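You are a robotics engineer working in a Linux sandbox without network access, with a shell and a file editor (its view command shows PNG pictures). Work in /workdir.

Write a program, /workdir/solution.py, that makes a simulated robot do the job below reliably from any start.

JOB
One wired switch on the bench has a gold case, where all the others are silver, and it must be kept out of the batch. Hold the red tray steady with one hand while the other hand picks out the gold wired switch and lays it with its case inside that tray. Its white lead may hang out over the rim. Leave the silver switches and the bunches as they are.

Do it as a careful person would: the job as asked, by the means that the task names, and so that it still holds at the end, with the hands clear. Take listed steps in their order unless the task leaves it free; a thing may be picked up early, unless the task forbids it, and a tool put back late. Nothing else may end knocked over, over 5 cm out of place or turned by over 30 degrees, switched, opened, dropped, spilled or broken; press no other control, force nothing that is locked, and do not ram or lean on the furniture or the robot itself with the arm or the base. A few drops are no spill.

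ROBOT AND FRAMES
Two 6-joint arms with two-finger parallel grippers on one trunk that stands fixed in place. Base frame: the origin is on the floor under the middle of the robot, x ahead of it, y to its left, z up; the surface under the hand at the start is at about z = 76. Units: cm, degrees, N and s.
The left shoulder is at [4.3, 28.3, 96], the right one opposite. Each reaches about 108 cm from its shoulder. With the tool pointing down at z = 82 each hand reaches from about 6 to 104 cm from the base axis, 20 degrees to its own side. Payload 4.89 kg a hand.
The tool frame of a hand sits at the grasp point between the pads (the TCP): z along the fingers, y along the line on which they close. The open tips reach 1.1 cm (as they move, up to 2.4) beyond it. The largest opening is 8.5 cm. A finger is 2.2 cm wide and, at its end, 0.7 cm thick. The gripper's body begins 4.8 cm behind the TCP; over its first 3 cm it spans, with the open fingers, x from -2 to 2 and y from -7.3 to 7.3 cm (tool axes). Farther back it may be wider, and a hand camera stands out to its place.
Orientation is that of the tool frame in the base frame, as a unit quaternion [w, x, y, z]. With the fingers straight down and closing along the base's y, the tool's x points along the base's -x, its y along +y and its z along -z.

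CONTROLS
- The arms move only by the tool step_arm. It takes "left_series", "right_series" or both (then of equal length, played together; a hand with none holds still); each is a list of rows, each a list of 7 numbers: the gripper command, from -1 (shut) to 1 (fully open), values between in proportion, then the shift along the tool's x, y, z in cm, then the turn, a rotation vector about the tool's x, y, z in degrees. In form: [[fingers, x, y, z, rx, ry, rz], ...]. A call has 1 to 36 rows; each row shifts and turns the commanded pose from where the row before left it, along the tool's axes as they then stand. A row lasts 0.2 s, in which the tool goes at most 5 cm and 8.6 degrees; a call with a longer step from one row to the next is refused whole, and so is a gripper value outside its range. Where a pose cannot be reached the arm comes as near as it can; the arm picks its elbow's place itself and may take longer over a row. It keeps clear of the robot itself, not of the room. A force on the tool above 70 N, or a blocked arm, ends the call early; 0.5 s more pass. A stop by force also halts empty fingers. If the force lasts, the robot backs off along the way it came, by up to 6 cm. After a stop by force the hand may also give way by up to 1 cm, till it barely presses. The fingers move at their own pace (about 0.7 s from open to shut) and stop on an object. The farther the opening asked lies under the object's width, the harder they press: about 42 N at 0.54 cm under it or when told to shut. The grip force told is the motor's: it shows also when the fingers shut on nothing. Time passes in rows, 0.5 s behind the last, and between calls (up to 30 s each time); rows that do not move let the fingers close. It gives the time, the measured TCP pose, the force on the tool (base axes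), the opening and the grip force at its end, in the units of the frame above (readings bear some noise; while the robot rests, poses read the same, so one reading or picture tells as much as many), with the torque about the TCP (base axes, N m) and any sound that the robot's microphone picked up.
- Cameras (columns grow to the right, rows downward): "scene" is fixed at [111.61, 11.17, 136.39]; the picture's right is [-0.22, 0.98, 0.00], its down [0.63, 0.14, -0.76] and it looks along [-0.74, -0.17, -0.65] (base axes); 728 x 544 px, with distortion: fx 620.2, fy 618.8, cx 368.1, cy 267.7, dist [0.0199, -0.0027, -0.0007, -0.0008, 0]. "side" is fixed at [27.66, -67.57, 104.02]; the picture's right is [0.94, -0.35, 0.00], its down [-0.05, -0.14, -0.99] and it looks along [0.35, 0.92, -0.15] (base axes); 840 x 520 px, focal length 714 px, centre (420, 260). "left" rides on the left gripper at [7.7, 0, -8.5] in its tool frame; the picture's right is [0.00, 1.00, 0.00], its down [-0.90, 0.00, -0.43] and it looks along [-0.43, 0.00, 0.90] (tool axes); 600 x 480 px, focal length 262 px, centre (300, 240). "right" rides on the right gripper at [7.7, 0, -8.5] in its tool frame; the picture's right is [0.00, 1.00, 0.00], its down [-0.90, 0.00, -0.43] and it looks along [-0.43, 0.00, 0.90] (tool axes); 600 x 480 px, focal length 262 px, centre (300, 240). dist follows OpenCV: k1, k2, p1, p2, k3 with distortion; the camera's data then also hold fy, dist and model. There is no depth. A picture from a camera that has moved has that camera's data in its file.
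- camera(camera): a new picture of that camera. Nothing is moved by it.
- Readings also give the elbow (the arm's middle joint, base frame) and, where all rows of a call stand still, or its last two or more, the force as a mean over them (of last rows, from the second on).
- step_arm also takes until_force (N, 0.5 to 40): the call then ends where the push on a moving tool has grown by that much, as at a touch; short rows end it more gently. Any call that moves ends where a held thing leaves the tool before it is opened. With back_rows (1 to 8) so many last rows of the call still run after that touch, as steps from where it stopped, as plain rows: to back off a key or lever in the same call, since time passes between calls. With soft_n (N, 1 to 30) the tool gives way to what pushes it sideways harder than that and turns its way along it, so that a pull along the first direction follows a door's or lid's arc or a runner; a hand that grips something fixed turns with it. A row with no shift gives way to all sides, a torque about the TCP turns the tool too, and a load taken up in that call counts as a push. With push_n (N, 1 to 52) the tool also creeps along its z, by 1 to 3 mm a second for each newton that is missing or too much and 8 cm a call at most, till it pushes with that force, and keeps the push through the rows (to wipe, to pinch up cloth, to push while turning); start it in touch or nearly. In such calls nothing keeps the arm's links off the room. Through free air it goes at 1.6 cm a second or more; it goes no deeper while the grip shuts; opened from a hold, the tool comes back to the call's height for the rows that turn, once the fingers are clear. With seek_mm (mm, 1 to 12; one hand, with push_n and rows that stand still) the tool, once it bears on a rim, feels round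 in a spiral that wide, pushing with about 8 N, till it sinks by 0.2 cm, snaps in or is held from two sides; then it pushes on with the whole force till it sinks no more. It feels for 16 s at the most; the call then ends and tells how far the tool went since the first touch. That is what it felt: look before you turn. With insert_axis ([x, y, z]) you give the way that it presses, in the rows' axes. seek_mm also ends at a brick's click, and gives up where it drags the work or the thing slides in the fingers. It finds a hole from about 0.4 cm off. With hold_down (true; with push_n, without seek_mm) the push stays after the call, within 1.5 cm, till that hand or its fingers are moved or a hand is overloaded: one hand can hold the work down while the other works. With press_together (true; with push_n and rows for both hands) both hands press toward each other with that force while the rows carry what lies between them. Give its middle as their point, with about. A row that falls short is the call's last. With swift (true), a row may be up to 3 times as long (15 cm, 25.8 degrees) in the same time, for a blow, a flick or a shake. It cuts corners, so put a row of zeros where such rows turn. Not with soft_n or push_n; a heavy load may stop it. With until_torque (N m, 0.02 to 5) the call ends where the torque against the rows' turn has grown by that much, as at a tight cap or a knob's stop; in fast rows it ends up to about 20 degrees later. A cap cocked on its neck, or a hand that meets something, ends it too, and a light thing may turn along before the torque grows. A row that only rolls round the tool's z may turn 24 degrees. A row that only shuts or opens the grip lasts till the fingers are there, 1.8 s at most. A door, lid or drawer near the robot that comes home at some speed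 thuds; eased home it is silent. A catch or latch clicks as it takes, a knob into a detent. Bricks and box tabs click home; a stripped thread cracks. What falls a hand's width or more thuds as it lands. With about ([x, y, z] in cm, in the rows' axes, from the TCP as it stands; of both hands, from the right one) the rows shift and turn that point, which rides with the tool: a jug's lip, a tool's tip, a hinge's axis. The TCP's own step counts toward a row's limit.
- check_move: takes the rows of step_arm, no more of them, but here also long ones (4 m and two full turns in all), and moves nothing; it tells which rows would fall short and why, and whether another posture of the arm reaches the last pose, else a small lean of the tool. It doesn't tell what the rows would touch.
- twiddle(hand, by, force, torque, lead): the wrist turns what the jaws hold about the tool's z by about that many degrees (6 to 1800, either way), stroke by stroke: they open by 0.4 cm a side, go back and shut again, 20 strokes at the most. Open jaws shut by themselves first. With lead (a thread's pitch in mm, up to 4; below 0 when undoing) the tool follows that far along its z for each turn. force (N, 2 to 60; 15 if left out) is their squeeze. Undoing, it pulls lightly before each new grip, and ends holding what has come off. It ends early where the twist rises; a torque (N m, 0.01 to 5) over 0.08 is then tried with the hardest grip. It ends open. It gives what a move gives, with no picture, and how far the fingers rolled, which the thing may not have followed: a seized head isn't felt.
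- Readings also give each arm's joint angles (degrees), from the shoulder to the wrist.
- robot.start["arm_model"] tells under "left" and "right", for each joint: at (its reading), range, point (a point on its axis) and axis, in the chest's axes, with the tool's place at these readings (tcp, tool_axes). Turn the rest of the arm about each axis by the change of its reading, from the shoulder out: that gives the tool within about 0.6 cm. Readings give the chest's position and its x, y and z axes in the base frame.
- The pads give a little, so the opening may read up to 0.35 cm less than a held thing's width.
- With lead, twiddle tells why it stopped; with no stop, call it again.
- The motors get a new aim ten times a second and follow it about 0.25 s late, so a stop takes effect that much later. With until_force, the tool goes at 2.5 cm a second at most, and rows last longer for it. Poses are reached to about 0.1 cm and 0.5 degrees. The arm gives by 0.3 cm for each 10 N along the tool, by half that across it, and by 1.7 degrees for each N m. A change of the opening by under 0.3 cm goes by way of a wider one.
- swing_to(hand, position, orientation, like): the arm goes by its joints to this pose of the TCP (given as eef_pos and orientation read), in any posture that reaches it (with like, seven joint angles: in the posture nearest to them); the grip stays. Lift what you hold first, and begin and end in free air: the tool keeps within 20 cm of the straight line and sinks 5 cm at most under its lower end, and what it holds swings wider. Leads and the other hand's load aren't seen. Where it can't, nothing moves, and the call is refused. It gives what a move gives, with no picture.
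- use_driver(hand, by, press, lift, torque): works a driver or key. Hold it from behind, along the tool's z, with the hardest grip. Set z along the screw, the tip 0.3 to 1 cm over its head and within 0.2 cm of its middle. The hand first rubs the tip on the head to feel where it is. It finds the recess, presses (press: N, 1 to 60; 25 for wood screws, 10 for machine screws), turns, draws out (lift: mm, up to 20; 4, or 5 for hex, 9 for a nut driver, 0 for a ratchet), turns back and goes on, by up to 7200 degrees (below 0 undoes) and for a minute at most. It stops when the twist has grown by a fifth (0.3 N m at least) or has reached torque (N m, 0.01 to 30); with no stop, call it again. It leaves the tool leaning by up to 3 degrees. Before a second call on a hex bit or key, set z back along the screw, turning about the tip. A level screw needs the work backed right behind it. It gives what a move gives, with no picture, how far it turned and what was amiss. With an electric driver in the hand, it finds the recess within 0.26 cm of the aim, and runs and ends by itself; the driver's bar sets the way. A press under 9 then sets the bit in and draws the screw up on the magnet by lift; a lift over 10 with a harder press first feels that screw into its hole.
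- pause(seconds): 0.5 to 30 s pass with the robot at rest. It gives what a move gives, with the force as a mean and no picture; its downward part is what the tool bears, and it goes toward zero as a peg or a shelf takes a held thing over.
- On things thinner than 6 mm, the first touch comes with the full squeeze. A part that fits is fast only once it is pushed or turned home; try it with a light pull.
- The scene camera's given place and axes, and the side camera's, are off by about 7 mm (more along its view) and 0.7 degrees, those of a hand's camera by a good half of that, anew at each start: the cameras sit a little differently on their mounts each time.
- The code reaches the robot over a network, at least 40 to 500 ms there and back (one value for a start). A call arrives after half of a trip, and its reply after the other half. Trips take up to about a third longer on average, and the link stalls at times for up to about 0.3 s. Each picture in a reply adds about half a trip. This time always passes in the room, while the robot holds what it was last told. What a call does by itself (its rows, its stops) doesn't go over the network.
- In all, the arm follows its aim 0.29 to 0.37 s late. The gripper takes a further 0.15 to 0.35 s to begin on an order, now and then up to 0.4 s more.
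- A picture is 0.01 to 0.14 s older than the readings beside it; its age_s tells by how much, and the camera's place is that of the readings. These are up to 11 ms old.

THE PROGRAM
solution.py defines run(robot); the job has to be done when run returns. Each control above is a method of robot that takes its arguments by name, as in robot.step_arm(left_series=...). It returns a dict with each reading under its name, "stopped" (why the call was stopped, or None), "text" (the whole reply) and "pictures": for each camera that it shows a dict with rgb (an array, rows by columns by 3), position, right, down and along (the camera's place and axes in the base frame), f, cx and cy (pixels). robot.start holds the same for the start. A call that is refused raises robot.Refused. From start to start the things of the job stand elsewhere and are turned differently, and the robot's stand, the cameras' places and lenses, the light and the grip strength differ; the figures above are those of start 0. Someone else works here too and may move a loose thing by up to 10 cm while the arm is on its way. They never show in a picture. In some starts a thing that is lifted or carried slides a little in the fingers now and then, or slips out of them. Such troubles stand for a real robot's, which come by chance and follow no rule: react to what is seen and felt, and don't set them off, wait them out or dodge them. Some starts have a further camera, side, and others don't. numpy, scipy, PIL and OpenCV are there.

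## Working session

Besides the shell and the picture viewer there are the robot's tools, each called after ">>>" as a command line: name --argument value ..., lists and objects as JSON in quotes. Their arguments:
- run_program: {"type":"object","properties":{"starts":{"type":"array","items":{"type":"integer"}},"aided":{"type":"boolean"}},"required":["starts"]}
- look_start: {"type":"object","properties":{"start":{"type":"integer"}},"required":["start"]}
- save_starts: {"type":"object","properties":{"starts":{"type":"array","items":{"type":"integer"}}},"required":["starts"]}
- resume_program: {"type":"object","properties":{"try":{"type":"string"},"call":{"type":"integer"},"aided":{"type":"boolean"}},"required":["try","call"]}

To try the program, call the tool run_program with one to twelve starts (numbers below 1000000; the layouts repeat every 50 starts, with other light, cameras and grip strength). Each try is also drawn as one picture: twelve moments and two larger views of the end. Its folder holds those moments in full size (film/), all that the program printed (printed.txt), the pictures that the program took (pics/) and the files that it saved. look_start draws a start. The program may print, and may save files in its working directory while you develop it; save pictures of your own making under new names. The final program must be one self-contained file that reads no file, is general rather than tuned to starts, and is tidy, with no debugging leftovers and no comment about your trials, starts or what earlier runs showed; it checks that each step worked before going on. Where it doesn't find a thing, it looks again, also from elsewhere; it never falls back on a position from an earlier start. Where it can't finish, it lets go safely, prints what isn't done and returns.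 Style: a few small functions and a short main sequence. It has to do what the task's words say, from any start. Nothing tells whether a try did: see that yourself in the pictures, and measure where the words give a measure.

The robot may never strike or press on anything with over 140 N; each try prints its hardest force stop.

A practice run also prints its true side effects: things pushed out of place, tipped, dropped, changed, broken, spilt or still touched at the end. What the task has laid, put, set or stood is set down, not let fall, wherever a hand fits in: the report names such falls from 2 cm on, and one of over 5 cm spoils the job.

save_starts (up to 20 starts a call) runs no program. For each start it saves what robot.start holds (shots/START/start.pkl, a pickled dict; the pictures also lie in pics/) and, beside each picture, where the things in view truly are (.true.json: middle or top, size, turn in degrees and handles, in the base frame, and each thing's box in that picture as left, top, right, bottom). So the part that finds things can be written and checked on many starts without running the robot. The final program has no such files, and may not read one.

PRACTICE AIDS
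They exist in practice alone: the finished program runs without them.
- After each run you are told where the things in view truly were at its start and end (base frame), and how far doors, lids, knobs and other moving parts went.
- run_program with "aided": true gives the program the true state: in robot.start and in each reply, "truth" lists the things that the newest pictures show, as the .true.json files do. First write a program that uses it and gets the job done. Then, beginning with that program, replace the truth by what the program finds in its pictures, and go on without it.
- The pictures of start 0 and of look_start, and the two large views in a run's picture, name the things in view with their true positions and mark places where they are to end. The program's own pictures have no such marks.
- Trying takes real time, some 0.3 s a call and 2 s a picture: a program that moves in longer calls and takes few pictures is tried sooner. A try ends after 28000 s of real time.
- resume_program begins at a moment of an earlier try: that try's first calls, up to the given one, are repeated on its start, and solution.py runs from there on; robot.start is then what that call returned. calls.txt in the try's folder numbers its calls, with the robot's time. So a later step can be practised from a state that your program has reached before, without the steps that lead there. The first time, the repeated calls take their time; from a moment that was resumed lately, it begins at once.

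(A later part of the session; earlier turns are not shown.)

>>> run_program --starts '[1,2,13]' --aided true

```text
start 1: the program ran to its end; ended at 139 s after 97 calls; force stops 0; side effects: none; picture: runs/006_start1/film.png
truly, at the start (base frame, cm): wired switch middle [76.6, 4.1, 76.4], turned 36.0 degrees; parts tray middle [56.2, -1.0, 78.0], turned -90.0 degrees; red parts tray top [56.2, -1.0, 76.3], turned -90.0 degrees; wired switch middle [62.8, -20.4, 87.0], turned -100.0 degrees; wired switch middle [63.1, -21.3, 86.2], turned -76.0 degrees; wired switch middle [64.6, -25.6, 85.8], turned -72.0 degrees; wired switch middle [68.6, -20.2, 85.7], turned -75.0 degrees; wired switch middle [65.6, -18.1, 82.6], turned -93.0 degrees; wired switch middle [70.1, -23.5, 85.8], turned -91.0 degrees; wired switch middle [70.6, -18.9, 84.9], turned -109.0 degrees; wired switch middle [64.7, -17.5, 81.6], turned -105.0 degrees; wired switch middle [71.5, -17.4, 84.3], turned -88.0 degrees; wired switch middle [67.9, -12.9, 81.9], turned -106.0 degrees; wired switch middle [73.0, -13.0, 84.9], turned -87.0 degrees; wired switch middle [68.0, -13.0, 81.1], turned -112.0 degrees; wired switch middle [74.4, -13.6, 84.3], turned -117.0 degrees
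truly, at the end (base frame, cm): wired switch middle [55.8, -2.6, 77.9], turned -171.0 degrees; parts tray middle [56.1, -1.0, 78.0], turned -90.0 degrees; red parts tray top [56.1, -1.0, 76.3], turned -90.0 degrees; wired switch middle [62.8, -20.4, 87.0], turned -100.0 degrees; wired switch middle [63.2, -21.2, 86.2], turned -76.0 degrees; wired switch middle [64.6, -25.6, 85.8], turned -72.0 degrees; wired switch middle [68.6, -20.2, 85.7], turned -75.0 degrees; wired switch middle [70.1, -23.5, 85.8], turned -91.0 degrees; wired switch middle [61.4, -35.1, 84.3], turned -47.0 degrees; wired switch middle [65.6, -18.1, 82.6], turned -93.0 degrees; wired switch middle [70.6, -18.9, 84.9], turned -109.0 degrees; wired switch middle [64.7, -17.5, 81.6], turned -105.0 degrees; wired switch middle [62.7, -30.0, 80.5], turned -159.0 degrees; wired switch middle [71.5, -17.4, 84.3], turned -88.0 degrees; wired switch middle [61.0, -23.7, 78.9], turned -81.0 degrees; wired switch middle [67.9, -12.9, 81.9], turned -106.0 degrees
Not done: the gold switch is not seen to lie in the red tray

start 2: the program ran to its end; ended at 116 s after 78 calls; force stops 0; side effects: none; picture: runs/006_start2/film.png
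truly, at the start (base frame, cm): wired switch middle [64.6, 8.5, 76.4], turned 101.0 degrees; parts tray middle [56.3, 4.0, 78.0], turned -90.0 degrees; red parts tray top [56.3, 4.0, 76.3], turned -90.0 degrees; wired switch middle [64.6, -20.6, 85.8], turned -72.0 degrees; wired switch middle [62.8, -15.4, 87.0], turned -100.0 degrees; wired switch middle [63.1, -16.3, 86.2], turned -76.0 degrees; wired switch middle [61.4, -30.1, 84.3], turned -47.0 degrees; wired switch middle [70.1, -18.5, 85.8], turned -91.0 degrees; wired switch middle [68.6, -15.2, 85.7], turned -75.0 degrees; wired switch middle [62.7, -25.0, 80.5], turned -159.0 degrees; wired switch middle [65.6, -13.1, 82.6], turned -93.0 degrees; wired switch middle [70.6, -13.9, 84.9], turned -109.0 degrees; wired switch middle [61.0, -18.7, 78.9], turned -81.0 degrees; wired switch middle [64.7, -12.5, 81.6], turned -105.0 degrees; wired switch middle [71.5, -12.4, 84.3], turned -88.0 degrees; switch lead middle [75.4, -19.1, 84.1]
truly, at the end (base frame, cm): wired switch middle [64.9, 8.5, 76.4], turned 102.0 degrees; parts tray middle [56.5, 4.0, 78.0], turned -90.0 degrees; red parts tray top [56.5, 4.0, 76.3], turned -90.0 degrees; wired switch middle [64.6, -20.6, 85.8], turned -72.0 degrees; wired switch middle [62.8, -15.4, 87.0], turned -100.0 degrees; wired switch middle [63.2, -16.2, 86.2], turned -76.0 degrees; wired switch middle [70.1, -18.5, 85.8], turned -91.0 degrees; wired switch middle [61.4, -30.1, 84.3], turned -47.0 degrees; wired switch middle [68.6, -15.2, 85.7], turned -75.0 degrees; wired switch middle [70.6, -13.9, 84.9], turned -109.0 degrees; wired switch middle [62.7, -25.0, 80.5], turned -159.0 degrees; switch lead middle [75.4, -19.1, 84.1]; switch bunch middle [76.3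, -24.1, 82.1], turned -90.0 degrees; switch lead middle [76.4, -17.8, 84.5]; wired switch middle [65.6, -13.1, 82.6], turned -93.0 degrees; wired switch middle [71.5, -12.4, 84.3], turned -88.0 degrees
Not done: the gold switch is not seen to lie in the red tray

start 13: the program ran to its end; ended at 67 s after 43 calls; force stops 0; side effects: none; picture: runs/006_start13/film.png
truly, at the start (base frame, cm): wired switch middle [70.2, 9.8, 76.4], turned 18.0 degrees; parts tray middle [61.3, 4.0, 78.0], turned -90.0 degrees; red parts tray top [61.3, 4.0, 76.3], turned -90.0 degrees; wired switch middle [67.8, -15.4, 87.0], turned -100.0 degrees; wired switch middle [68.1, -16.3, 86.2], turned -76.0 degrees; wired switch middle [69.6, -20.6, 85.8], turned -72.0 degrees; wired switch middle [66.4, -30.1, 84.3], turned -47.0 degrees; wired switch middle [73.6, -15.2, 85.7], turned -75.0 degrees; wired switch middle [75.1, -18.5, 85.8], turned -91.0 degrees; wired switch middle [67.7, -25.0, 80.5], turned -159.0 degrees; wired switch middle [70.6, -13.1, 82.6], turned -93.0 degrees; wired switch middle [66.0, -18.7, 78.9], turned -81.0 degrees; wired switch middle [69.7, -12.5, 81.6], turned -105.0 degrees; wired switch middle [75.6, -13.9, 84.9], turned -109.0 degrees; steel case middle [61.7, -26.9, 76.4], turned -110.0 degrees; steel case middle [63.3, -18.7, 76.4], turned -106.0 degrees
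truly, at the end (base frame, cm): wired switch middle [61.9, 2.5, 76.9], turned 18.0 degrees; parts tray middle [61.1, 4.0, 78.0], turned -90.0 degrees; red parts tray top [61.1, 4.0, 76.3], turned -90.0 degrees; wired switch middle [67.8, -15.4, 87.0], turned -100.0 degrees; wired switch middle [68.2, -16.2, 86.2], turned -76.0 degrees; wired switch middle [69.6, -20.6, 85.8], turned -72.0 degrees; wired switch middle [73.6, -15.2, 85.7], turned -75.0 degrees; wired switch middle [75.1, -18.5, 85.8], turned -91.0 degrees; wired switch middle [66.4, -30.1, 84.3], turned -47.0 degrees; wired switch middle [70.6, -13.1, 82.6], turned -93.0 degrees; wired switch middle [69.7, -12.5, 81.6], turned -105.0 degrees; wired switch middle [75.6, -13.9, 84.9], turned -109.0 degrees; wired switch middle [67.7, -25.0, 80.5], turned -159.0 degrees; wired switch middle [66.0, -18.7, 78.9], turned -81.0 degrees; wired switch middle [76.5, -12.4, 84.3], turned -88.0 degrees; steel case middle [64.1, -14.1, 76.9], turned -104.0 degrees
The gold switch lies with its case in the red tray.
```

```bash
cd /workdir; cat runs/006_start13/log.txt | cut -c1-150; echo ======; sed -n '20,62p' runs/006_start2/log.txt | cut -c1-120; echo =====; grep -n -E "lay_case" -A 12 runs/006_start1/log.txt | cut -c1-120
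```

```text
   r t1.6 (55.65,-21.55,105.68 yaw0 lean0) True e(0.01,0.01,0.00,0.0) w3.62 F0 j8 
   r t2.9 (60.22,-18.40,102.00 yaw0 lean0) True e(0.07,-0.06,-0.15,0.0) w3.62 F1 j10 
  see_tray P(60.75,3.32 yaw0 15.43x14.86 f0.89 m0.55) 
   l t6.6 (66.75,3.32,97.00 yaw0 lean0) True e(-0.15,-0.03,0.16,0.1) w3.61 F1 j22 
  see_tray P(61.07,4.11 yaw0 15.07x12.00 f0.97 m0.39) 
   l t9.9 (61.07,10.11,97.00 yaw90 lean0) True e(0.05,-0.01,-0.04,0.2) w3.61 F0 j108 
  see_tray P(61.14,4.07 yaw0 15.14x11.93 f0.97 m0.40) 
* measure P(61.12,4.12 yaw0 15.14x11.93 f0.97 m0.40) ERR parts tray -0.17,0.12 yaw 0 tilt 0
   l t12.2 (55.27,7.82,87.00 yaw90 lean50) True e(0.12,0.05,-0.01,0.3) w3.61 F1 j94 
  see_tray P(61.16,3.80 yaw0 15.00x12.14 f0.72 m0.63) 
* is_still_there True 
   l t13.2 (55.27,7.82,84.50 yaw90 lean50) True e(-0.07,-0.08,-0.02,0.2) w3.61 F2 j94 
   l t15.9 (55.27,7.82,79.80 yaw90 lean50) True e(-0.02,0.01,-0.13,0.2) w3.61 F1 j94 
   fingers left 0 -> 0.29 
* pinch_tray True 
  see_case P(68.82,9.10 yaw27 3.01x2.34 f0.80 m0.03) 
   r t20.9 (74.82,9.10,92.00 yaw0 lean0) True e(-0.14,0.01,0.03,0.0) w3.62 F1 j28 
  see_case P(70.63,10.08 yaw16 2.57x2.24 f0.88 m0.04) 
   r t22.0 (76.63,10.08,92.00 yaw0 lean0) True e(-0.07,-0.13,-0.08,0.0) w3.62 F1 j28 
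  see_case P(70.66,10.14 yaw18 2.53x2.24 f0.89 m0.05) 
   r t25.2 (70.66,4.14,92.00 yaw-90 lean0) True e(-0.01,-0.00,-0.05,0.1) w3.62 F1 j116 
  see_case P(70.66,9.16 yaw19 2.58x2.22 f0.84 m0.06) 
* measure P(70.17,9.66 yaw19 2.58x2.22 f0.84 m0.06) ERR wired switch -0.03,-0.14 yaw 1 tilt 0
* grip_pose (70.72,9.66,78.30 yaw-71 lean6) 
   r t26.9 (70.72,9.66,92.00 yaw-71 lean6) True e(0.06,0.06,0.05,-0.1) w3.62 F1 j99 
   r t31.2 (70.72,9.66,82.90 yaw-71 lean6) True e(-0.18,-0.01,-0.01,-0.1) w3.62 F2 j100 
  see_case P(70.50,9.72 yaw18 2.44x2.15 f0.90 m0.18) 
* is_still_there True 
   r t33.5 (70.72,9.66,79.50 yaw-71 lean6) True e(0.05,-0.10,0.04,-0.1) w3.62 F1 j99 
   r t35.4 (70.72,9.66,77.30 yaw-71 lean6) False e(0.00,-0.09,1.26,-0.1) w3.62 F1 j99 stopped in row 7 (right hand): touch
   r t36.3 (70.72,9.57,78.76 yaw-71 lean6) True e(-0.10,-0.02,-0.02,0.0) w3.62 F1 j99 
   fingers right 0 -> 2.41 
   r t39.2 (70.72,9.57,82.90 yaw-71 lean6) True e(-0.15,0.10,0.01,0.0) w2.41 F1 j100 
* pick_case True 
   r t41.2 (70.92,1.92,82.90 yaw-85 lean0) True e(-0.11,-0.04,0.01,-0.1) w2.41 F0 j109 
   r t43.3 (61.92,1.92,82.90 yaw-85 lean0) True e(0.01,-0.03,0.03,0.1) w2.41 F1 j112 
   r t45.4 (61.92,1.92,79.50 yaw-85 lean0) True e(-0.02,-0.03,0.03,0.1) w2.41 F1 j112 
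   r t45.4 (61.92,1.92,77.30 yaw-85 lean0) False e(-0.02,-0.03,2.23,0.1) w2.41 F1 j112 NOT RUN
* lay_case True 
   fingers right 3.6 -> 3.57 
   r t49.1 (61.92,1.92,87.00 yaw-85 lean0) True e(-0.16,0.14,-0.09,0.1) w3.57 F1 j112 
   r t50.5 (61.92,1.92,97.00 yaw-85 lean0) True e(0.01,0.16,0.01,0.1) w3.57 F0 j112 
   r t53.4 (67.12,4.12,97.00 yaw0 lean0) True e(-0.09,-0.05,-0.07,0.0) w3.57 F1 j27 
  see_tray P(61.57,4.52 yaw-1 14.90x11.95 f0.86 m0.49) 
* lies_inside True 
   fingers left 3.6 -> 3.6 
   l t56.9 (55.27,7.82,87.00 yaw90 lean50) True e(0.09,-0.06,-0.37,0.2) w3.6 F1 j94 
   l t58.4 (55.27,7.82,97.00 yaw90 lean50) True e(-0.05,-0.04,-0.26,0.2) w3.6 F1 j94 
   l t62.7 (60.22,37.60,102.00 yaw0 lean0) True e(-0.02,0.07,-0.17,0.1) w3.6 F1 j-10 
   r t63.5 (67.12,4.12,97.00 yaw0 lean0) True e(-0.09,-0.03,-0.06,-0.1) w3.57 F1 j27 
  see_tray P(61.56,4.51 yaw-1 14.91x11.94 f0.95 m0.51) 
* lies_inside True 
   r t64.6 (67.12,4.12,97.00 yaw0 lean0) True e(-0.09,-0.04,-0.05,-0.1) w3.57 F1 j27 
   r t67.2 (60.22,-18.40,102.00 yaw0 lean0) True e(-0.06,0.17,-0.36,-0.1) w3.57 F1 j11 
======
   r t23.3 (72.34,4.08,100.00 yaw0 lean0) True e(-0.05,0.03,0.07,0.0) w3.65 F1 j25 
  see_case None 
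   r t25.4 (84.34,4.08,100.00 yaw0 lean0) False e(-3.59,0.03,-0.02,0.0) w3.65 F1 j23 
   r t26.8 (72.34,19.08,100.00 yaw0 lean0) False e(5.35,-10.15,-0.09,0.0) w3.65 F1 j27 
   r t29.1 (72.34,-10.92,100.00 yaw0 lean0) True e(0.14,-0.01,0.00,0.0) w3.65 F1 j14 
  see_case P(64.95,7.80 yaw103 2.89x2.30 f0.87 m0.03) 
   r t31.8 (70.95,7.80,92.00 yaw0 lean0) True e(0.16,-0.04,0.03,0.0) w3.65 F1 j28 
  see_case None 
* measure None 
   r t34.1 (60.34,-3.92,100.00 yaw0 lean0) True e(0.13,-0.01,-0.08,0.0) w3.65 F1 j23 
  see_case P(64.79,8.02 yaw94 2.87x2.28 f0.84 m0.13) 
   r t36.6 (70.79,8.02,92.00 yaw0 lean0) True e(0.07,0.02,-0.01,0.0) w3.65 F0 j28 
  see_case None 
* measure None 
   fingers left 3.6 -> 3.6 
   l t40.3 (50.49,7.78,87.00 yaw90 lean50) True e(0.01,0.06,0.00,0.0) w3.6 F1 j94 
   l t41.9 (50.49,7.78,97.00 yaw90 lean50) True e(-0.11,0.12,0.00,0.0) w3.6 F1 j94 
   l t46.4 (63.98,31.39,102.00 yaw0 lean0) True e(-0.00,0.11,0.05,0.1) w3.6 F1 j-3 
   r t48.0 (62.34,4.08,97.00 yaw0 lean0) True e(0.02,0.02,0.01,0.0) w3.65 F1 j29 
  see_tray P(56.61,4.09 yaw-0 15.06x11.90 f0.95 m0.60) 
   r t51.6 (56.34,-1.92,97.00 yaw-90 lean0) True e(0.10,-0.01,-0.07,0.2) w3.65 F0 j116 
  see_tray P(56.44,4.11 yaw0 14.86x11.71 f0.97 m0.55) 
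* lies_inside False 
   r t52.9 (56.34,-1.92,97.00 yaw-90 lean0) True e(0.09,0.01,-0.08,0.2) w3.65 F1 j116 
   r t56.1 (63.98,-24.61,102.00 yaw0 lean0) True e(0.04,-0.04,-0.01,-0.2) w3.65 F1 j4 
  see_tray P(57.31,4.90 yaw1 15.73x14.66 f0.86 m0.61) 
   l t59.3 (63.31,4.90,97.00 yaw0 lean0) True e(0.09,0.01,0.07,0.1) w3.6 F1 j22 
  see_tray P(56.44,4.46 yaw-0 15.41x12.20 f0.97 m0.69) 
   l t62.9 (56.44,10.46,97.00 yaw90 lean0) True e(0.10,0.02,-0.06,0.0) w3.6 F1 j109 
  see_tray P(56.12,4.03 yaw0 15.50x12.14 f0.97 m0.60) 
* measure P(56.49,4.08 yaw-0 15.50x12.14 f0.97 m0.60) ERR parts tray 0.09,0.08 yaw -0 tilt 0
   l t65.3 (50.66,7.80,87.00 yaw90 lean50) True e(0.09,0.17,0.01,0.0) w3.6 F1 j94 
  see_tray P(56.07,4.01 yaw0 15.36x12.36 f0.74 m0.85) 
* is_still_there True 
   l t66.6 (50.66,7.80,84.50 yaw90 lean50) True e(0.10,0.18,0.02,0.1) w3.6 F1 j94 
   l t69.4 (50.66,7.80,79.80 yaw90 lean50) True e(0.00,0.10,-0.05,0.1) w3.6 F0 j94 
   fingers left 0 -> 0.27 
* pinch_tray True 
  see_case P(64.78,9.25 yaw108 2.83x2.53 f0.78 m0.09) 
   r t74.8 (70.78,9.25,92.00 yaw0 lean0) True e(0.10,-0.03,0.08,-0.3) w3.65 F1 j29 
  see_case None 
* measure None 
   r t76.7 (72.49,4.08,100.00 yaw0 lean0) True e(0.21,-0.09,0.08,-0.3) w3.65 F1 j25 
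=====
39:* lay_case True 
40-   fingers right 3.6 -> 3.6 
41-   r t48.3 (57.02,-2.80,87.00 yaw-85 lean0) True e(-0.04,-0.14,-0.13,-0.2) w3.6 F1 j111 
42-   r t49.8 (57.02,-2.80,97.00 yaw-85 lean0) True e(-0.18,-0.14,-0.08,-0.2) w3.6 F1 j111 
43-   r t52.6 (62.22,-0.60,97.00 yaw0 lean0) True e(0.07,-0.28,-0.03,0.1) w3.6 F1 j25 
44-  see_tray P(56.22,-0.88 yaw0 15.50x12.36 f0.85 m1.32) 
45-   r t55.9 (56.22,-6.60,97.00 yaw-90 lean0) True e(0.05,-0.22,-0.11,0.2) w3.6 F0 j112 
46-  see_tray P(56.04,-0.77 yaw0 15.39x12.30 f0.86 m1.23) 
47-* lies_inside False 
48-  see_case P(56.92,-19.38 yaw159 2.12x0.80 f0.79 m0.11) 
49-   r t59.5 (62.92,-19.38,92.00 yaw0 lean0) True e(0.06,-0.09,-0.31,-0.1) w3.6 F1 j9 
50-  see_case None 
51-* measure None 
```

```bash
cd /workdir && cat main.py && cat tmp/debug_tail.py && ls runs
```

```text
"""The left hand holds the red tray while the right hand lays the gold wired switch in it.

Units are cm and degrees. Places on the bench are complex numbers, x + iy in the base frame.
"""
from collections import namedtuple

import cv2
import numpy as np
from scipy.spatial.transform import Rotation

BENCH, RIM, CASE_TOP = 76.0, 80.0, 76.8     # heights
TRAY_LENGTH, TRAY_WIDTH = 15.0, 12.0
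TIP = 2.3                   # reach of the nearly shut fingertips beyond the TCP
OPENING = 3.6               # of the fingers, before and after a grip
TRAVEL = 97.0               # height of the TCP that clears everything on the bench
CARRY = RIM + TIP + 0.6     # height of the TCP that just takes the case over the rim
YAWS = range(-180, 131, 5)  # that the picking hand's wrist allows
PIXELS = 14                 # per cm, in a top view
# A hand as balls, [x, y, z, radius] in its tool frame: fingers, knuckles, body, wrist, camera.
HAND_SHAPE = np.array([[0, -1.5, 0.5, 1.8], [0, 1.5, 0.5, 1.8], [0, -4.4, -5.2, 2.3], [0, 4.4, -5.2, 2.3],
                       [0, 0, -4.5, 3.2], [0, 0, -9.5, 4.6], [-4.3, 0, -10.2, 3.0], [0, 0, -16, 4.8],
                       [0, 0, -23, 6.5], [8.3, 0, -9.9, 2.2], [5.2, 0, -11.5, 1.5]])

# yaw 0 has the hand's camera toward the robot; lean is a vector, in degrees, toward which the wrist tips.
Pose = namedtuple('Pose', 'at z yaw lean', defaults=[0.0, 0j])
Patch = namedtuple('Patch', 'at yaw length width fill mottle')


class Unfinished(Exception):
    """A step of the job could not be done."""


def heading(degrees):
    return np.exp(1j * np.radians(degrees))


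def wrap(degrees, period=360):
    return (degrees + period / 2) % period - period / 2


# ---------------------------------------------------------------- seeing

def top_view(picture, near, z, reach):
    """The picture as seen on the level plane at height z; columns run along x, rows along y."""
    steps = np.arange(2 * reach * PIXELS) / PIXELS - reach
    x, y = np.meshgrid(near.real + steps, near.imag + steps)
    rays = np.dstack([x, y, np.full_like(x, z)]) - picture['position']
    depth = np.maximum(rays @ picture['along'], 1e-3)
    columns = picture['cx'] - 0.5 + picture['f'] * (rays @ picture['right']) / depth
    rows = picture['cy'] - 0.5 + picture['f'] * (rays @ picture['down']) / depth
    return cv2.remap(picture['rgb'], columns.astype('f4'), rows.astype('f4'), cv2.INTER_LINEAR)


def tints(rgb):
    """How red and how yellow each pixel is, whatever its brightness."""
    level = np.log(cv2.GaussianBlur(rgb.astype('f4'), (0, 0), 0.8) + 12)
    return level[..., 0] - level[..., 1], level[..., 1] - level[..., 2]


def patches(picture, is_colour, near, z, reach):
    """The rectangles round all patches of a colour on a level plane, with the colour cast taken out."""
    red, yellow = tints(picture['rgb'])
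    grey = (abs(red) < 0.15) & (abs(yellow) < 0.25)
    cast = np.median(red[grey]), np.median(yellow[grey])
    view = top_view(picture, near, z, reach)
    red, yellow = tints(view)
    mask = is_colour(red - cast[0], yellow - cast[1]).astype('u1')
    for operation, size in (cv2.MORPH_OPEN, 3), (cv2.MORPH_CLOSE, 7), (cv2.MORPH_OPEN, 7):
        mask = cv2.morphologyEx(mask, operation, cv2.getStructuringElement(cv2.MORPH_ELLIPSE, (size, size)))
    found = []
    for outline in cv2.findContours(mask, cv2.RETR_EXTERNAL, cv2.CHAIN_APPROX_SIMPLE)[0]:
        middle, (a, b), angle = cv2.minAreaRect(outline)
        core = cv2.fillPoly(np.zeros_like(mask), [cv2.boxPoints((middle, (0.6 * a, 0.6 * b), angle)).astype('i4')], 1)
        dark, light = np.percentile(view[..., 1][core > 0], [20, 80]) + 12
        found.append(Patch(near + complex(*middle) / PIXELS - reach * (1 + 1j), angle + 90 * (b > a),
                           (max(a, b) + 1) / PIXELS, (min(a, b) + 1) / PIXELS,
                           cv2.contourArea(outline) / max(a * b, 1), light / dark - 1))
    return found


def see_tray(picture, near, reach=20):
    """The tray's rim, or None. Its yaw is that of its short side, pointing away from the robot."""
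    reds = patches(picture, lambda red, yellow: (red > 0.4) & (yellow < 0.3), near, RIM, reach)
    trays = [p._replace(yaw=wrap(p.yaw - 90, 180)) for p in reds if 7 < p.width and p.length < 25]
    return max(trays, key=lambda p: p.length * p.width * p.fill, default=None)


def gold_patches(picture, near, reach):
    return patches(picture, lambda red, yellow: (yellow > 0.19) & (red > 0.03) & (red < yellow), near, CASE_TOP, reach)


def see_case(picture, near, reach=12):
    """The gold case, or None. The brass terminals of silver switches are smaller than its face, and mottled."""
    cases = [p for p in gold_patches(picture, near, reach) if p.length < 3.8 and p.width < 3.2
             and (p.length > 2.2 and p.width > 1.75 and p.fill > 0.75
                  or p.length > 1.8 and p.width > 0.7 and p.fill > 0.78 and p.mottle < 0.3)]
    return max(cases, key=lambda p: p.length * p.width * p.fill / (1 + p.mottle), default=None)


def off_tray(at, tray):
    """The way from the nearest point of the tray to a place; 0 for a place within the rim."""
    local = (at - tray.at) / heading(tray.yaw)
    nearest = complex(np.clip(local.real, -TRAY_WIDTH / 2, TRAY_WIDTH / 2),
                      np.clip(local.imag, -TRAY_LENGTH / 2, TRAY_LENGTH / 2))
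    return (local - nearest) * heading(tray.yaw)


# ---------------------------------------------------------------- moving

def frame(pose):
    """Position and orientation of the tool at a pose."""
    lean = Rotation.from_rotvec([-pose.lean.imag, pose.lean.real, 0], degrees=True)
    return (np.array([pose.at.real, pose.at.imag, pose.z]),
            lean * Rotation.from_euler('yz', [180, pose.yaw], degrees=True))


def clearance(pose, other):
    """The gap between two hands at these poses."""
    a, b = (position + turn.apply(HAND_SHAPE[:, :3]) for position, turn in (frame(pose), frame(other)))
    return (np.linalg.norm(a[:, None] - b, axis=2) - HAND_SHAPE[:, 3] - HAND_SHAPE[:, 3:]).min()


class Hand:
    def __init__(self, robot, side):
        self.robot, self.side, self.other = robot, side, None
        self.reading = robot.start
        self.opening = self.width
        self.pose = self.measured(0.0)

    @property
    def width(self):
        return self.reading[self.side + '_grip_width']

    def measured(self, yaw_near):
        x, y, z = self.reading[self.side + '_eef_pos']
        turn = Rotation.from_quat(np.roll(self.reading[self.side + '_orientation'], -1))
        wrist = complex(*turn.apply([0, 0, -1])[:2])
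        leaning = Pose(complex(x, y), z, 0.0, np.degrees(np.arcsin(abs(wrist))) * np.exp(1j * np.angle(wrist)))
        yaw = (turn.inv() * frame(leaning)[1]).as_rotvec(degrees=True)[2]
        return leaning._replace(yaw=yaw_near + wrap(yaw - yaw_near))

    def picture(self, camera=None):
        camera = camera or self.side
        return self.robot.camera(camera=camera)['pictures'][camera]

    def step(self, rows, **options):
        rows = [[min(self.opening / 4.25 - 1, 1.0), *map(float, row)] for row in rows]
        self.reading = self.robot.step_arm(**{self.side + '_series': rows}, **options)
        return not self.reading['stopped']

    def fingers(self, opening):
        self.opening = opening
        self.step([np.zeros(6)])
        return self.width

    def move(self, goal, pace=3.0, **options):
        """Go straight to a pose, at most pace cm a row. False if the hand was stopped or fell short."""
        way = Pose(*(b - a for a, b in zip(self.pose, goal)))
        count = int(max(np.hypot(abs(way.at), way.z) / pace, (abs(way.yaw) + abs(way.lean)) / 8)) + 1
        path = [Pose(*(a + d * i / count for a, d in zip(self.pose, way))) for i in range(count + 1)]
        gaps = [clearance(pose, self.other.pose) for pose in path]
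        if min(gaps) < min(gaps[0] - 0.1, 0.3):
            return False
        frames = [frame(pose) for pose in path]
        rows = [[*r0.inv().apply(p1 - p0), *(r0.inv() * r1).as_rotvec(degrees=True)]
                for (p0, r0), (p1, r1) in zip(frames, frames[1:])]
        for first in range(0, count, 36):
            finished = self.step(rows[first:first + 36], **options)
            aim = path[min(first + 36, count)]
            self.pose = self.measured(aim.yaw)
            if not finished or np.hypot(abs(self.pose.at - aim.at), self.pose.z - aim.z) > 0.8:
                return False
            self.pose = aim
        return True

    def to_height(self, z, **options):
        return self.move(self.pose._replace(z=z), **options)

    def touch_down(self):
        """Sink gently toward the bench until the hand meets something; False if it met nothing."""
        return not (self.to_height(BENCH + TIP + 1.2, pace=0.5, until_force=3)
                    and self.to_height(BENCH + TIP - 1, pace=0.25, until_force=3))


# ---------------------------------------------------------------- finding

def look_down(hand, see, at, z, yaw):
    """Bring the hand's camera over a thing and return it as seen from there, or None."""
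    for _ in range(4):
        thing = hand.move(Pose(at + 6 * heading(yaw), z, yaw)) and see(hand.picture(), at)
        if not thing or abs(thing.at - at) < 1.5:
            return thing or None
        at = thing.at


def measure(hand, see, at, z, second_yaw):
    """Locate a thing from two headings of the hand, which cancels the mounting error of its camera."""
    for _ in range(3):
        first = look_down(hand, see, at, z, 0)
        second = first and look_down(hand, see, first.at, z, second_yaw)
        if not second:
            return None
        if abs(second.at - first.at) < 2 and abs(wrap(second.yaw - first.yaw, 180)) < 15:
            turn = heading(second_yaw)
            return second._replace(at=(first.at * turn - second.at) / (turn - 1),
                                   yaw=second.yaw + wrap(first.yaw - second.yaw, 180) / 2)
        at = second.at


def sightings(hand, see, spots):
    """Rough places of a thing: from the fixed camera first, then from the hand's camera over each spot."""
    thing = see(hand.picture('scene'), spots[0], 35)
    if thing:
        yield thing.at
    for spot in spots:
        thing = hand.move(Pose(spot + 6, TRAVEL + 3)) and see(hand.picture(), spot, 30)
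        if thing:
            yield thing.at


def is_still_there(hand, see, thing):
    now = see(hand.picture(), thing.at)
    return bool(now) and abs(now.at - thing.at) < 1.6


def lies_inside(picker, tray):
    """Whether the case is seen within the tray's rim from above."""
    for yaw in 0, -90:
        if picker.move(Pose(tray.at + 6 * heading(yaw), TRAVEL, yaw)):
            picture = picker.picture()
            rim = see_tray(picture, tray.at) or tray
            if any(p.length > 1.3 and off_tray(p.at, rim) == 0 for p in gold_patches(picture, tray.at, 12)):
                return True
    return False


# ---------------------------------------------------------------- the steps of the job

def pinch_tray(holder, tray):
    """Pinch the tray's near wall, leaning away to the left to leave room for the other hand."""
    ahead = heading(tray.yaw)
    grip = Pose(tray.at + (0.15 - TRAY_WIDTH / 2 + 3.7j) * ahead, RIM - 0.2, tray.yaw + 90, 50j * ahead)
    if not (holder.move(grip._replace(z=RIM + 7)) and is_still_there(holder, see_tray, tray)):
        return False
    holder.to_height(RIM + 4.5)
    if holder.move(grip, pace=0.5, until_force=4) and 0.12 < holder.fingers(0) < 0.8:
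        return True
    let_go(holder)
    return False


def hold_tray(holder):
    for _ in range(3):
        for at in sightings(holder, see_tray, [60, 60 + 20j, 60 - 10j, 75]):
            tray = measure(holder, see_tray, at, TRAVEL, 90)
            whole = tray and abs(tray.length - TRAY_LENGTH) < 1.5 and abs(tray.width - TRAY_WIDTH) < 1.5
            if whole and pinch_tray(holder, tray):
                return tray
            holder.to_height(TRAVEL)
    raise Unfinished('the red tray was not found or could not be gripped')


def find_case(picker, tray):
    for at in sightings(picker, see_case, [tray.at + step for step in (10, 22, 10 + 15j, 10 - 15j, -2 - 8j)]):
        case = measure(picker, see_case, at, TRAVEL - 5, -90)
        if case:
            return case


def free_yaw(pose, yaws, holder):
    """The first of these yaws at which the hand can sink to a pose without coming near the other hand."""
    for yaw in yaws:
        if all(clearance(pose._replace(z=z, yaw=yaw), holder.pose) > 0.9 for z in np.arange(pose.z, TRAVEL)):
            return yaw
    raise Unfinished('the two hands are in each other\'s way')


def grip_pose(case, tray, holder):
    """Where the hand takes the case: by its two ends, which leaves the lead free, and clear of the tray."""
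    away = off_tray(case.at, tray)
    gap, away = abs(away), np.exp(1j * np.angle(away))
    ends, sides = case.yaw, case.yaw + 90
    for axis in (ends, sides) if case.width > 1.4 else (sides, ends):
        closing = heading(axis) / away
        overlap = abs(closing.real) * (OPENING / 2 + 1.5) + abs(closing.imag) * 1.4 + 0.2 - gap
        shift = np.clip(overlap, 0, 0.3)
        lean = np.degrees(np.arctan2(max(overlap - shift, 0), RIM - BENCH))
        if lean * abs(closing.real) < 12:
            break
    grip = Pose(case.at + away * (shift + TIP * np.sin(np.radians(lean))), BENCH + TIP, 0.0, away * lean)
    yaw = wrap(axis - 35, 180) - 55     # the camera stands out low, so it goes to the side away from the bunches
    return grip._replace(yaw=free_yaw(grip, [y for y in (yaw, yaw - 180, yaw + 180) if YAWS[0] <= y <= YAWS[-1]], holder))


def pick_case(picker, case, tray):
    """Grip the case and lift it to just above the rim."""
    grip = grip_pose(case, tray, picker.other)
    if not (picker.move(grip._replace(z=picker.pose.z)) and picker.to_height(CARRY, until_force=4)
            and is_still_there(picker, see_case, case)):
        return False
    picker.touch_down()
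    if picker.pose.z > grip.z + 0.8:
        return False
    picker.to_height(picker.pose.z + 0.2)
    return picker.fingers(0) > 0.5 and picker.to_height(CARRY, pace=1) and picker.width > 0.5


def lay_case(picker, tray):
    """Carry the case in from the front and set it down, turned as little as can be, as the lead springs back."""
    ahead = heading(tray.yaw)
    place = Pose(tray.at + (0.8 - 2.2j) * ahead, BENCH + TIP)
    yaw = free_yaw(place, sorted(YAWS, key=lambda yaw: abs(yaw - picker.pose.yaw)), picker.other)
    arrived = all(picker.move(Pose(at, CARRY, yaw), pace=1.5) and picker.width > 0.5
                  for at in (place.at + 9 * ahead, place.at))
    return picker.width > 0.5 and picker.touch_down() and arrived


def let_go(hand):
    """Open the fingers where they are and lift the hand away."""
    hand.fingers(OPENING)
    hand.to_height(max(hand.pose.z, RIM + 7), pace=1.5)


def withdraw(hand, beside):
    hand.to_height(max(hand.pose.z, TRAVEL))
    hand.move(Pose(beside + (28j if hand.side == 'left' else -28j), TRAVEL + 5))


def put_case_in_tray(picker, tray):
    for _ in range(6):
        case = find_case(picker, tray)
        if not case or off_tray(case.at, tray) == 0:
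            return
        laid = pick_case(picker, case, tray) and lay_case(picker, tray)
        let_go(picker)
        picker.to_height(TRAVEL)
        if laid and lies_inside(picker, tray):
            return


def run(robot):
    holder, picker = Hand(robot, 'left'), Hand(robot, 'right')
    holder.other, picker.other = picker, holder
    holder.opening = picker.opening = OPENING
    between = (holder.pose.at + picker.pose.at) / 2
    try:
        for _ in range(2):
            withdraw(picker, between)
            tray = hold_tray(holder)
            put_case_in_tray(picker, tray)
            let_go(holder)
            withdraw(holder, between)
            if lies_inside(picker, tray):
                print('The gold switch lies with its case in the red tray.')
                break
        else:
            raise Unfinished('the gold switch is not seen to lie in the red tray')
    except (Unfinished, robot.Refused) as reason:
        print('Not done:', reason)
        let_go(picker)
        let_go(holder)
        withdraw(holder, between)
    withdraw(picker, between)


# ---- development logging
_LOG = open('log.txt', 'w')
_TRUTH = {}
def _log(*a): print(*a, file=_LOG, flush=True)
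def _fmt(v):
    if isinstance(v, Patch): return f'P({v.at.real:.2f},{v.at.imag:.2f} yaw{v.yaw:.0f} {v.length:.2f}x{v.width:.2f} f{v.fill:.2f} m{v.mottle:.2f})'
    if isinstance(v, Pose): return f'({v.at.real:.2f},{v.at.imag:.2f},{v.z:.2f} yaw{v.yaw:.0f} lean{abs(v.lean):.0f})'
    return str(v)
def _trace(name):
    f = globals()[name]
    def g(*a, **k):
        r = f(*a, **k)
        extra = ''
        if name == 'measure' and r and _TRUTH.get('t'):
            c = [t for t in _TRUTH['t'] if 'centre' in t and t['name'] != 'switch lead']
            t = min(c, key=lambda t: abs(complex(*t['centre'][:2]) - r.at))
            e = r.at - complex(*t['centre'][:2])
            extra = f"ERR {t['name']} {e.real:.2f},{e.imag:.2f} yaw {wrap(r.yaw - t['yaw'], 90):.0f} tilt {t['tilt']}"
        _log(' ' if name.startswith('see') else '*', name, _fmt(r), extra)
        return r
    globals()[name] = g
for _n in 'see_tray see_case measure is_still_there lies_inside pinch_tray grip_pose pick_case lay_case'.split(): _trace(_n)
_move, _fingers, _picture = Hand.move, Hand.fingers, Hand.picture
def _m(s, goal, *a, **k):
    before = s.reading
    r = _move(s, goal, *a, **k)
    m = s.measured(s.pose.yaw); e = m.at - goal.at
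    _log(f"   {s.side[0]} t{s.reading['t']} {_fmt(goal)} {r} e({e.real:.2f},{e.imag:.2f},{m.z - goal.z:.2f},{m.yaw - goal.yaw:.1f}) w{s.width} F{np.linalg.norm(s.reading[s.side + '_force']):.0f} j{s.reading[s.side + '_joint angles'][6]:.0f}", 'NOT RUN' if before is s.reading else (s.reading['stopped'] or '')[:130].replace('the force on the tool changed by as much as was asked', 'touch').split(';')[0], *[l for l in s.reading['text'].split('\n') if 'sound' in l.lower() or 'hear' in l.lower()])
    return r
def _f(s, o):
    r = _fingers(s, o); _log('   fingers', s.side, o, '->', r, s.reading['stopped'] or ''); return r
def _p(s, camera=None):
    camera = camera or s.side
    r = s.robot.camera(camera=camera); _TRUTH['t'] = r.get('truth'); _TRUTH['n'] = _TRUTH.get('n', 0) + 1
    return r['pictures'][camera]
Hand.move, Hand.fingers, Hand.picture = _m, _f, _p
003_start0
004_start0
004_start6
005_start1
005_start11
005_start19
005_start6
006_start1
006_start13
006_start2
```

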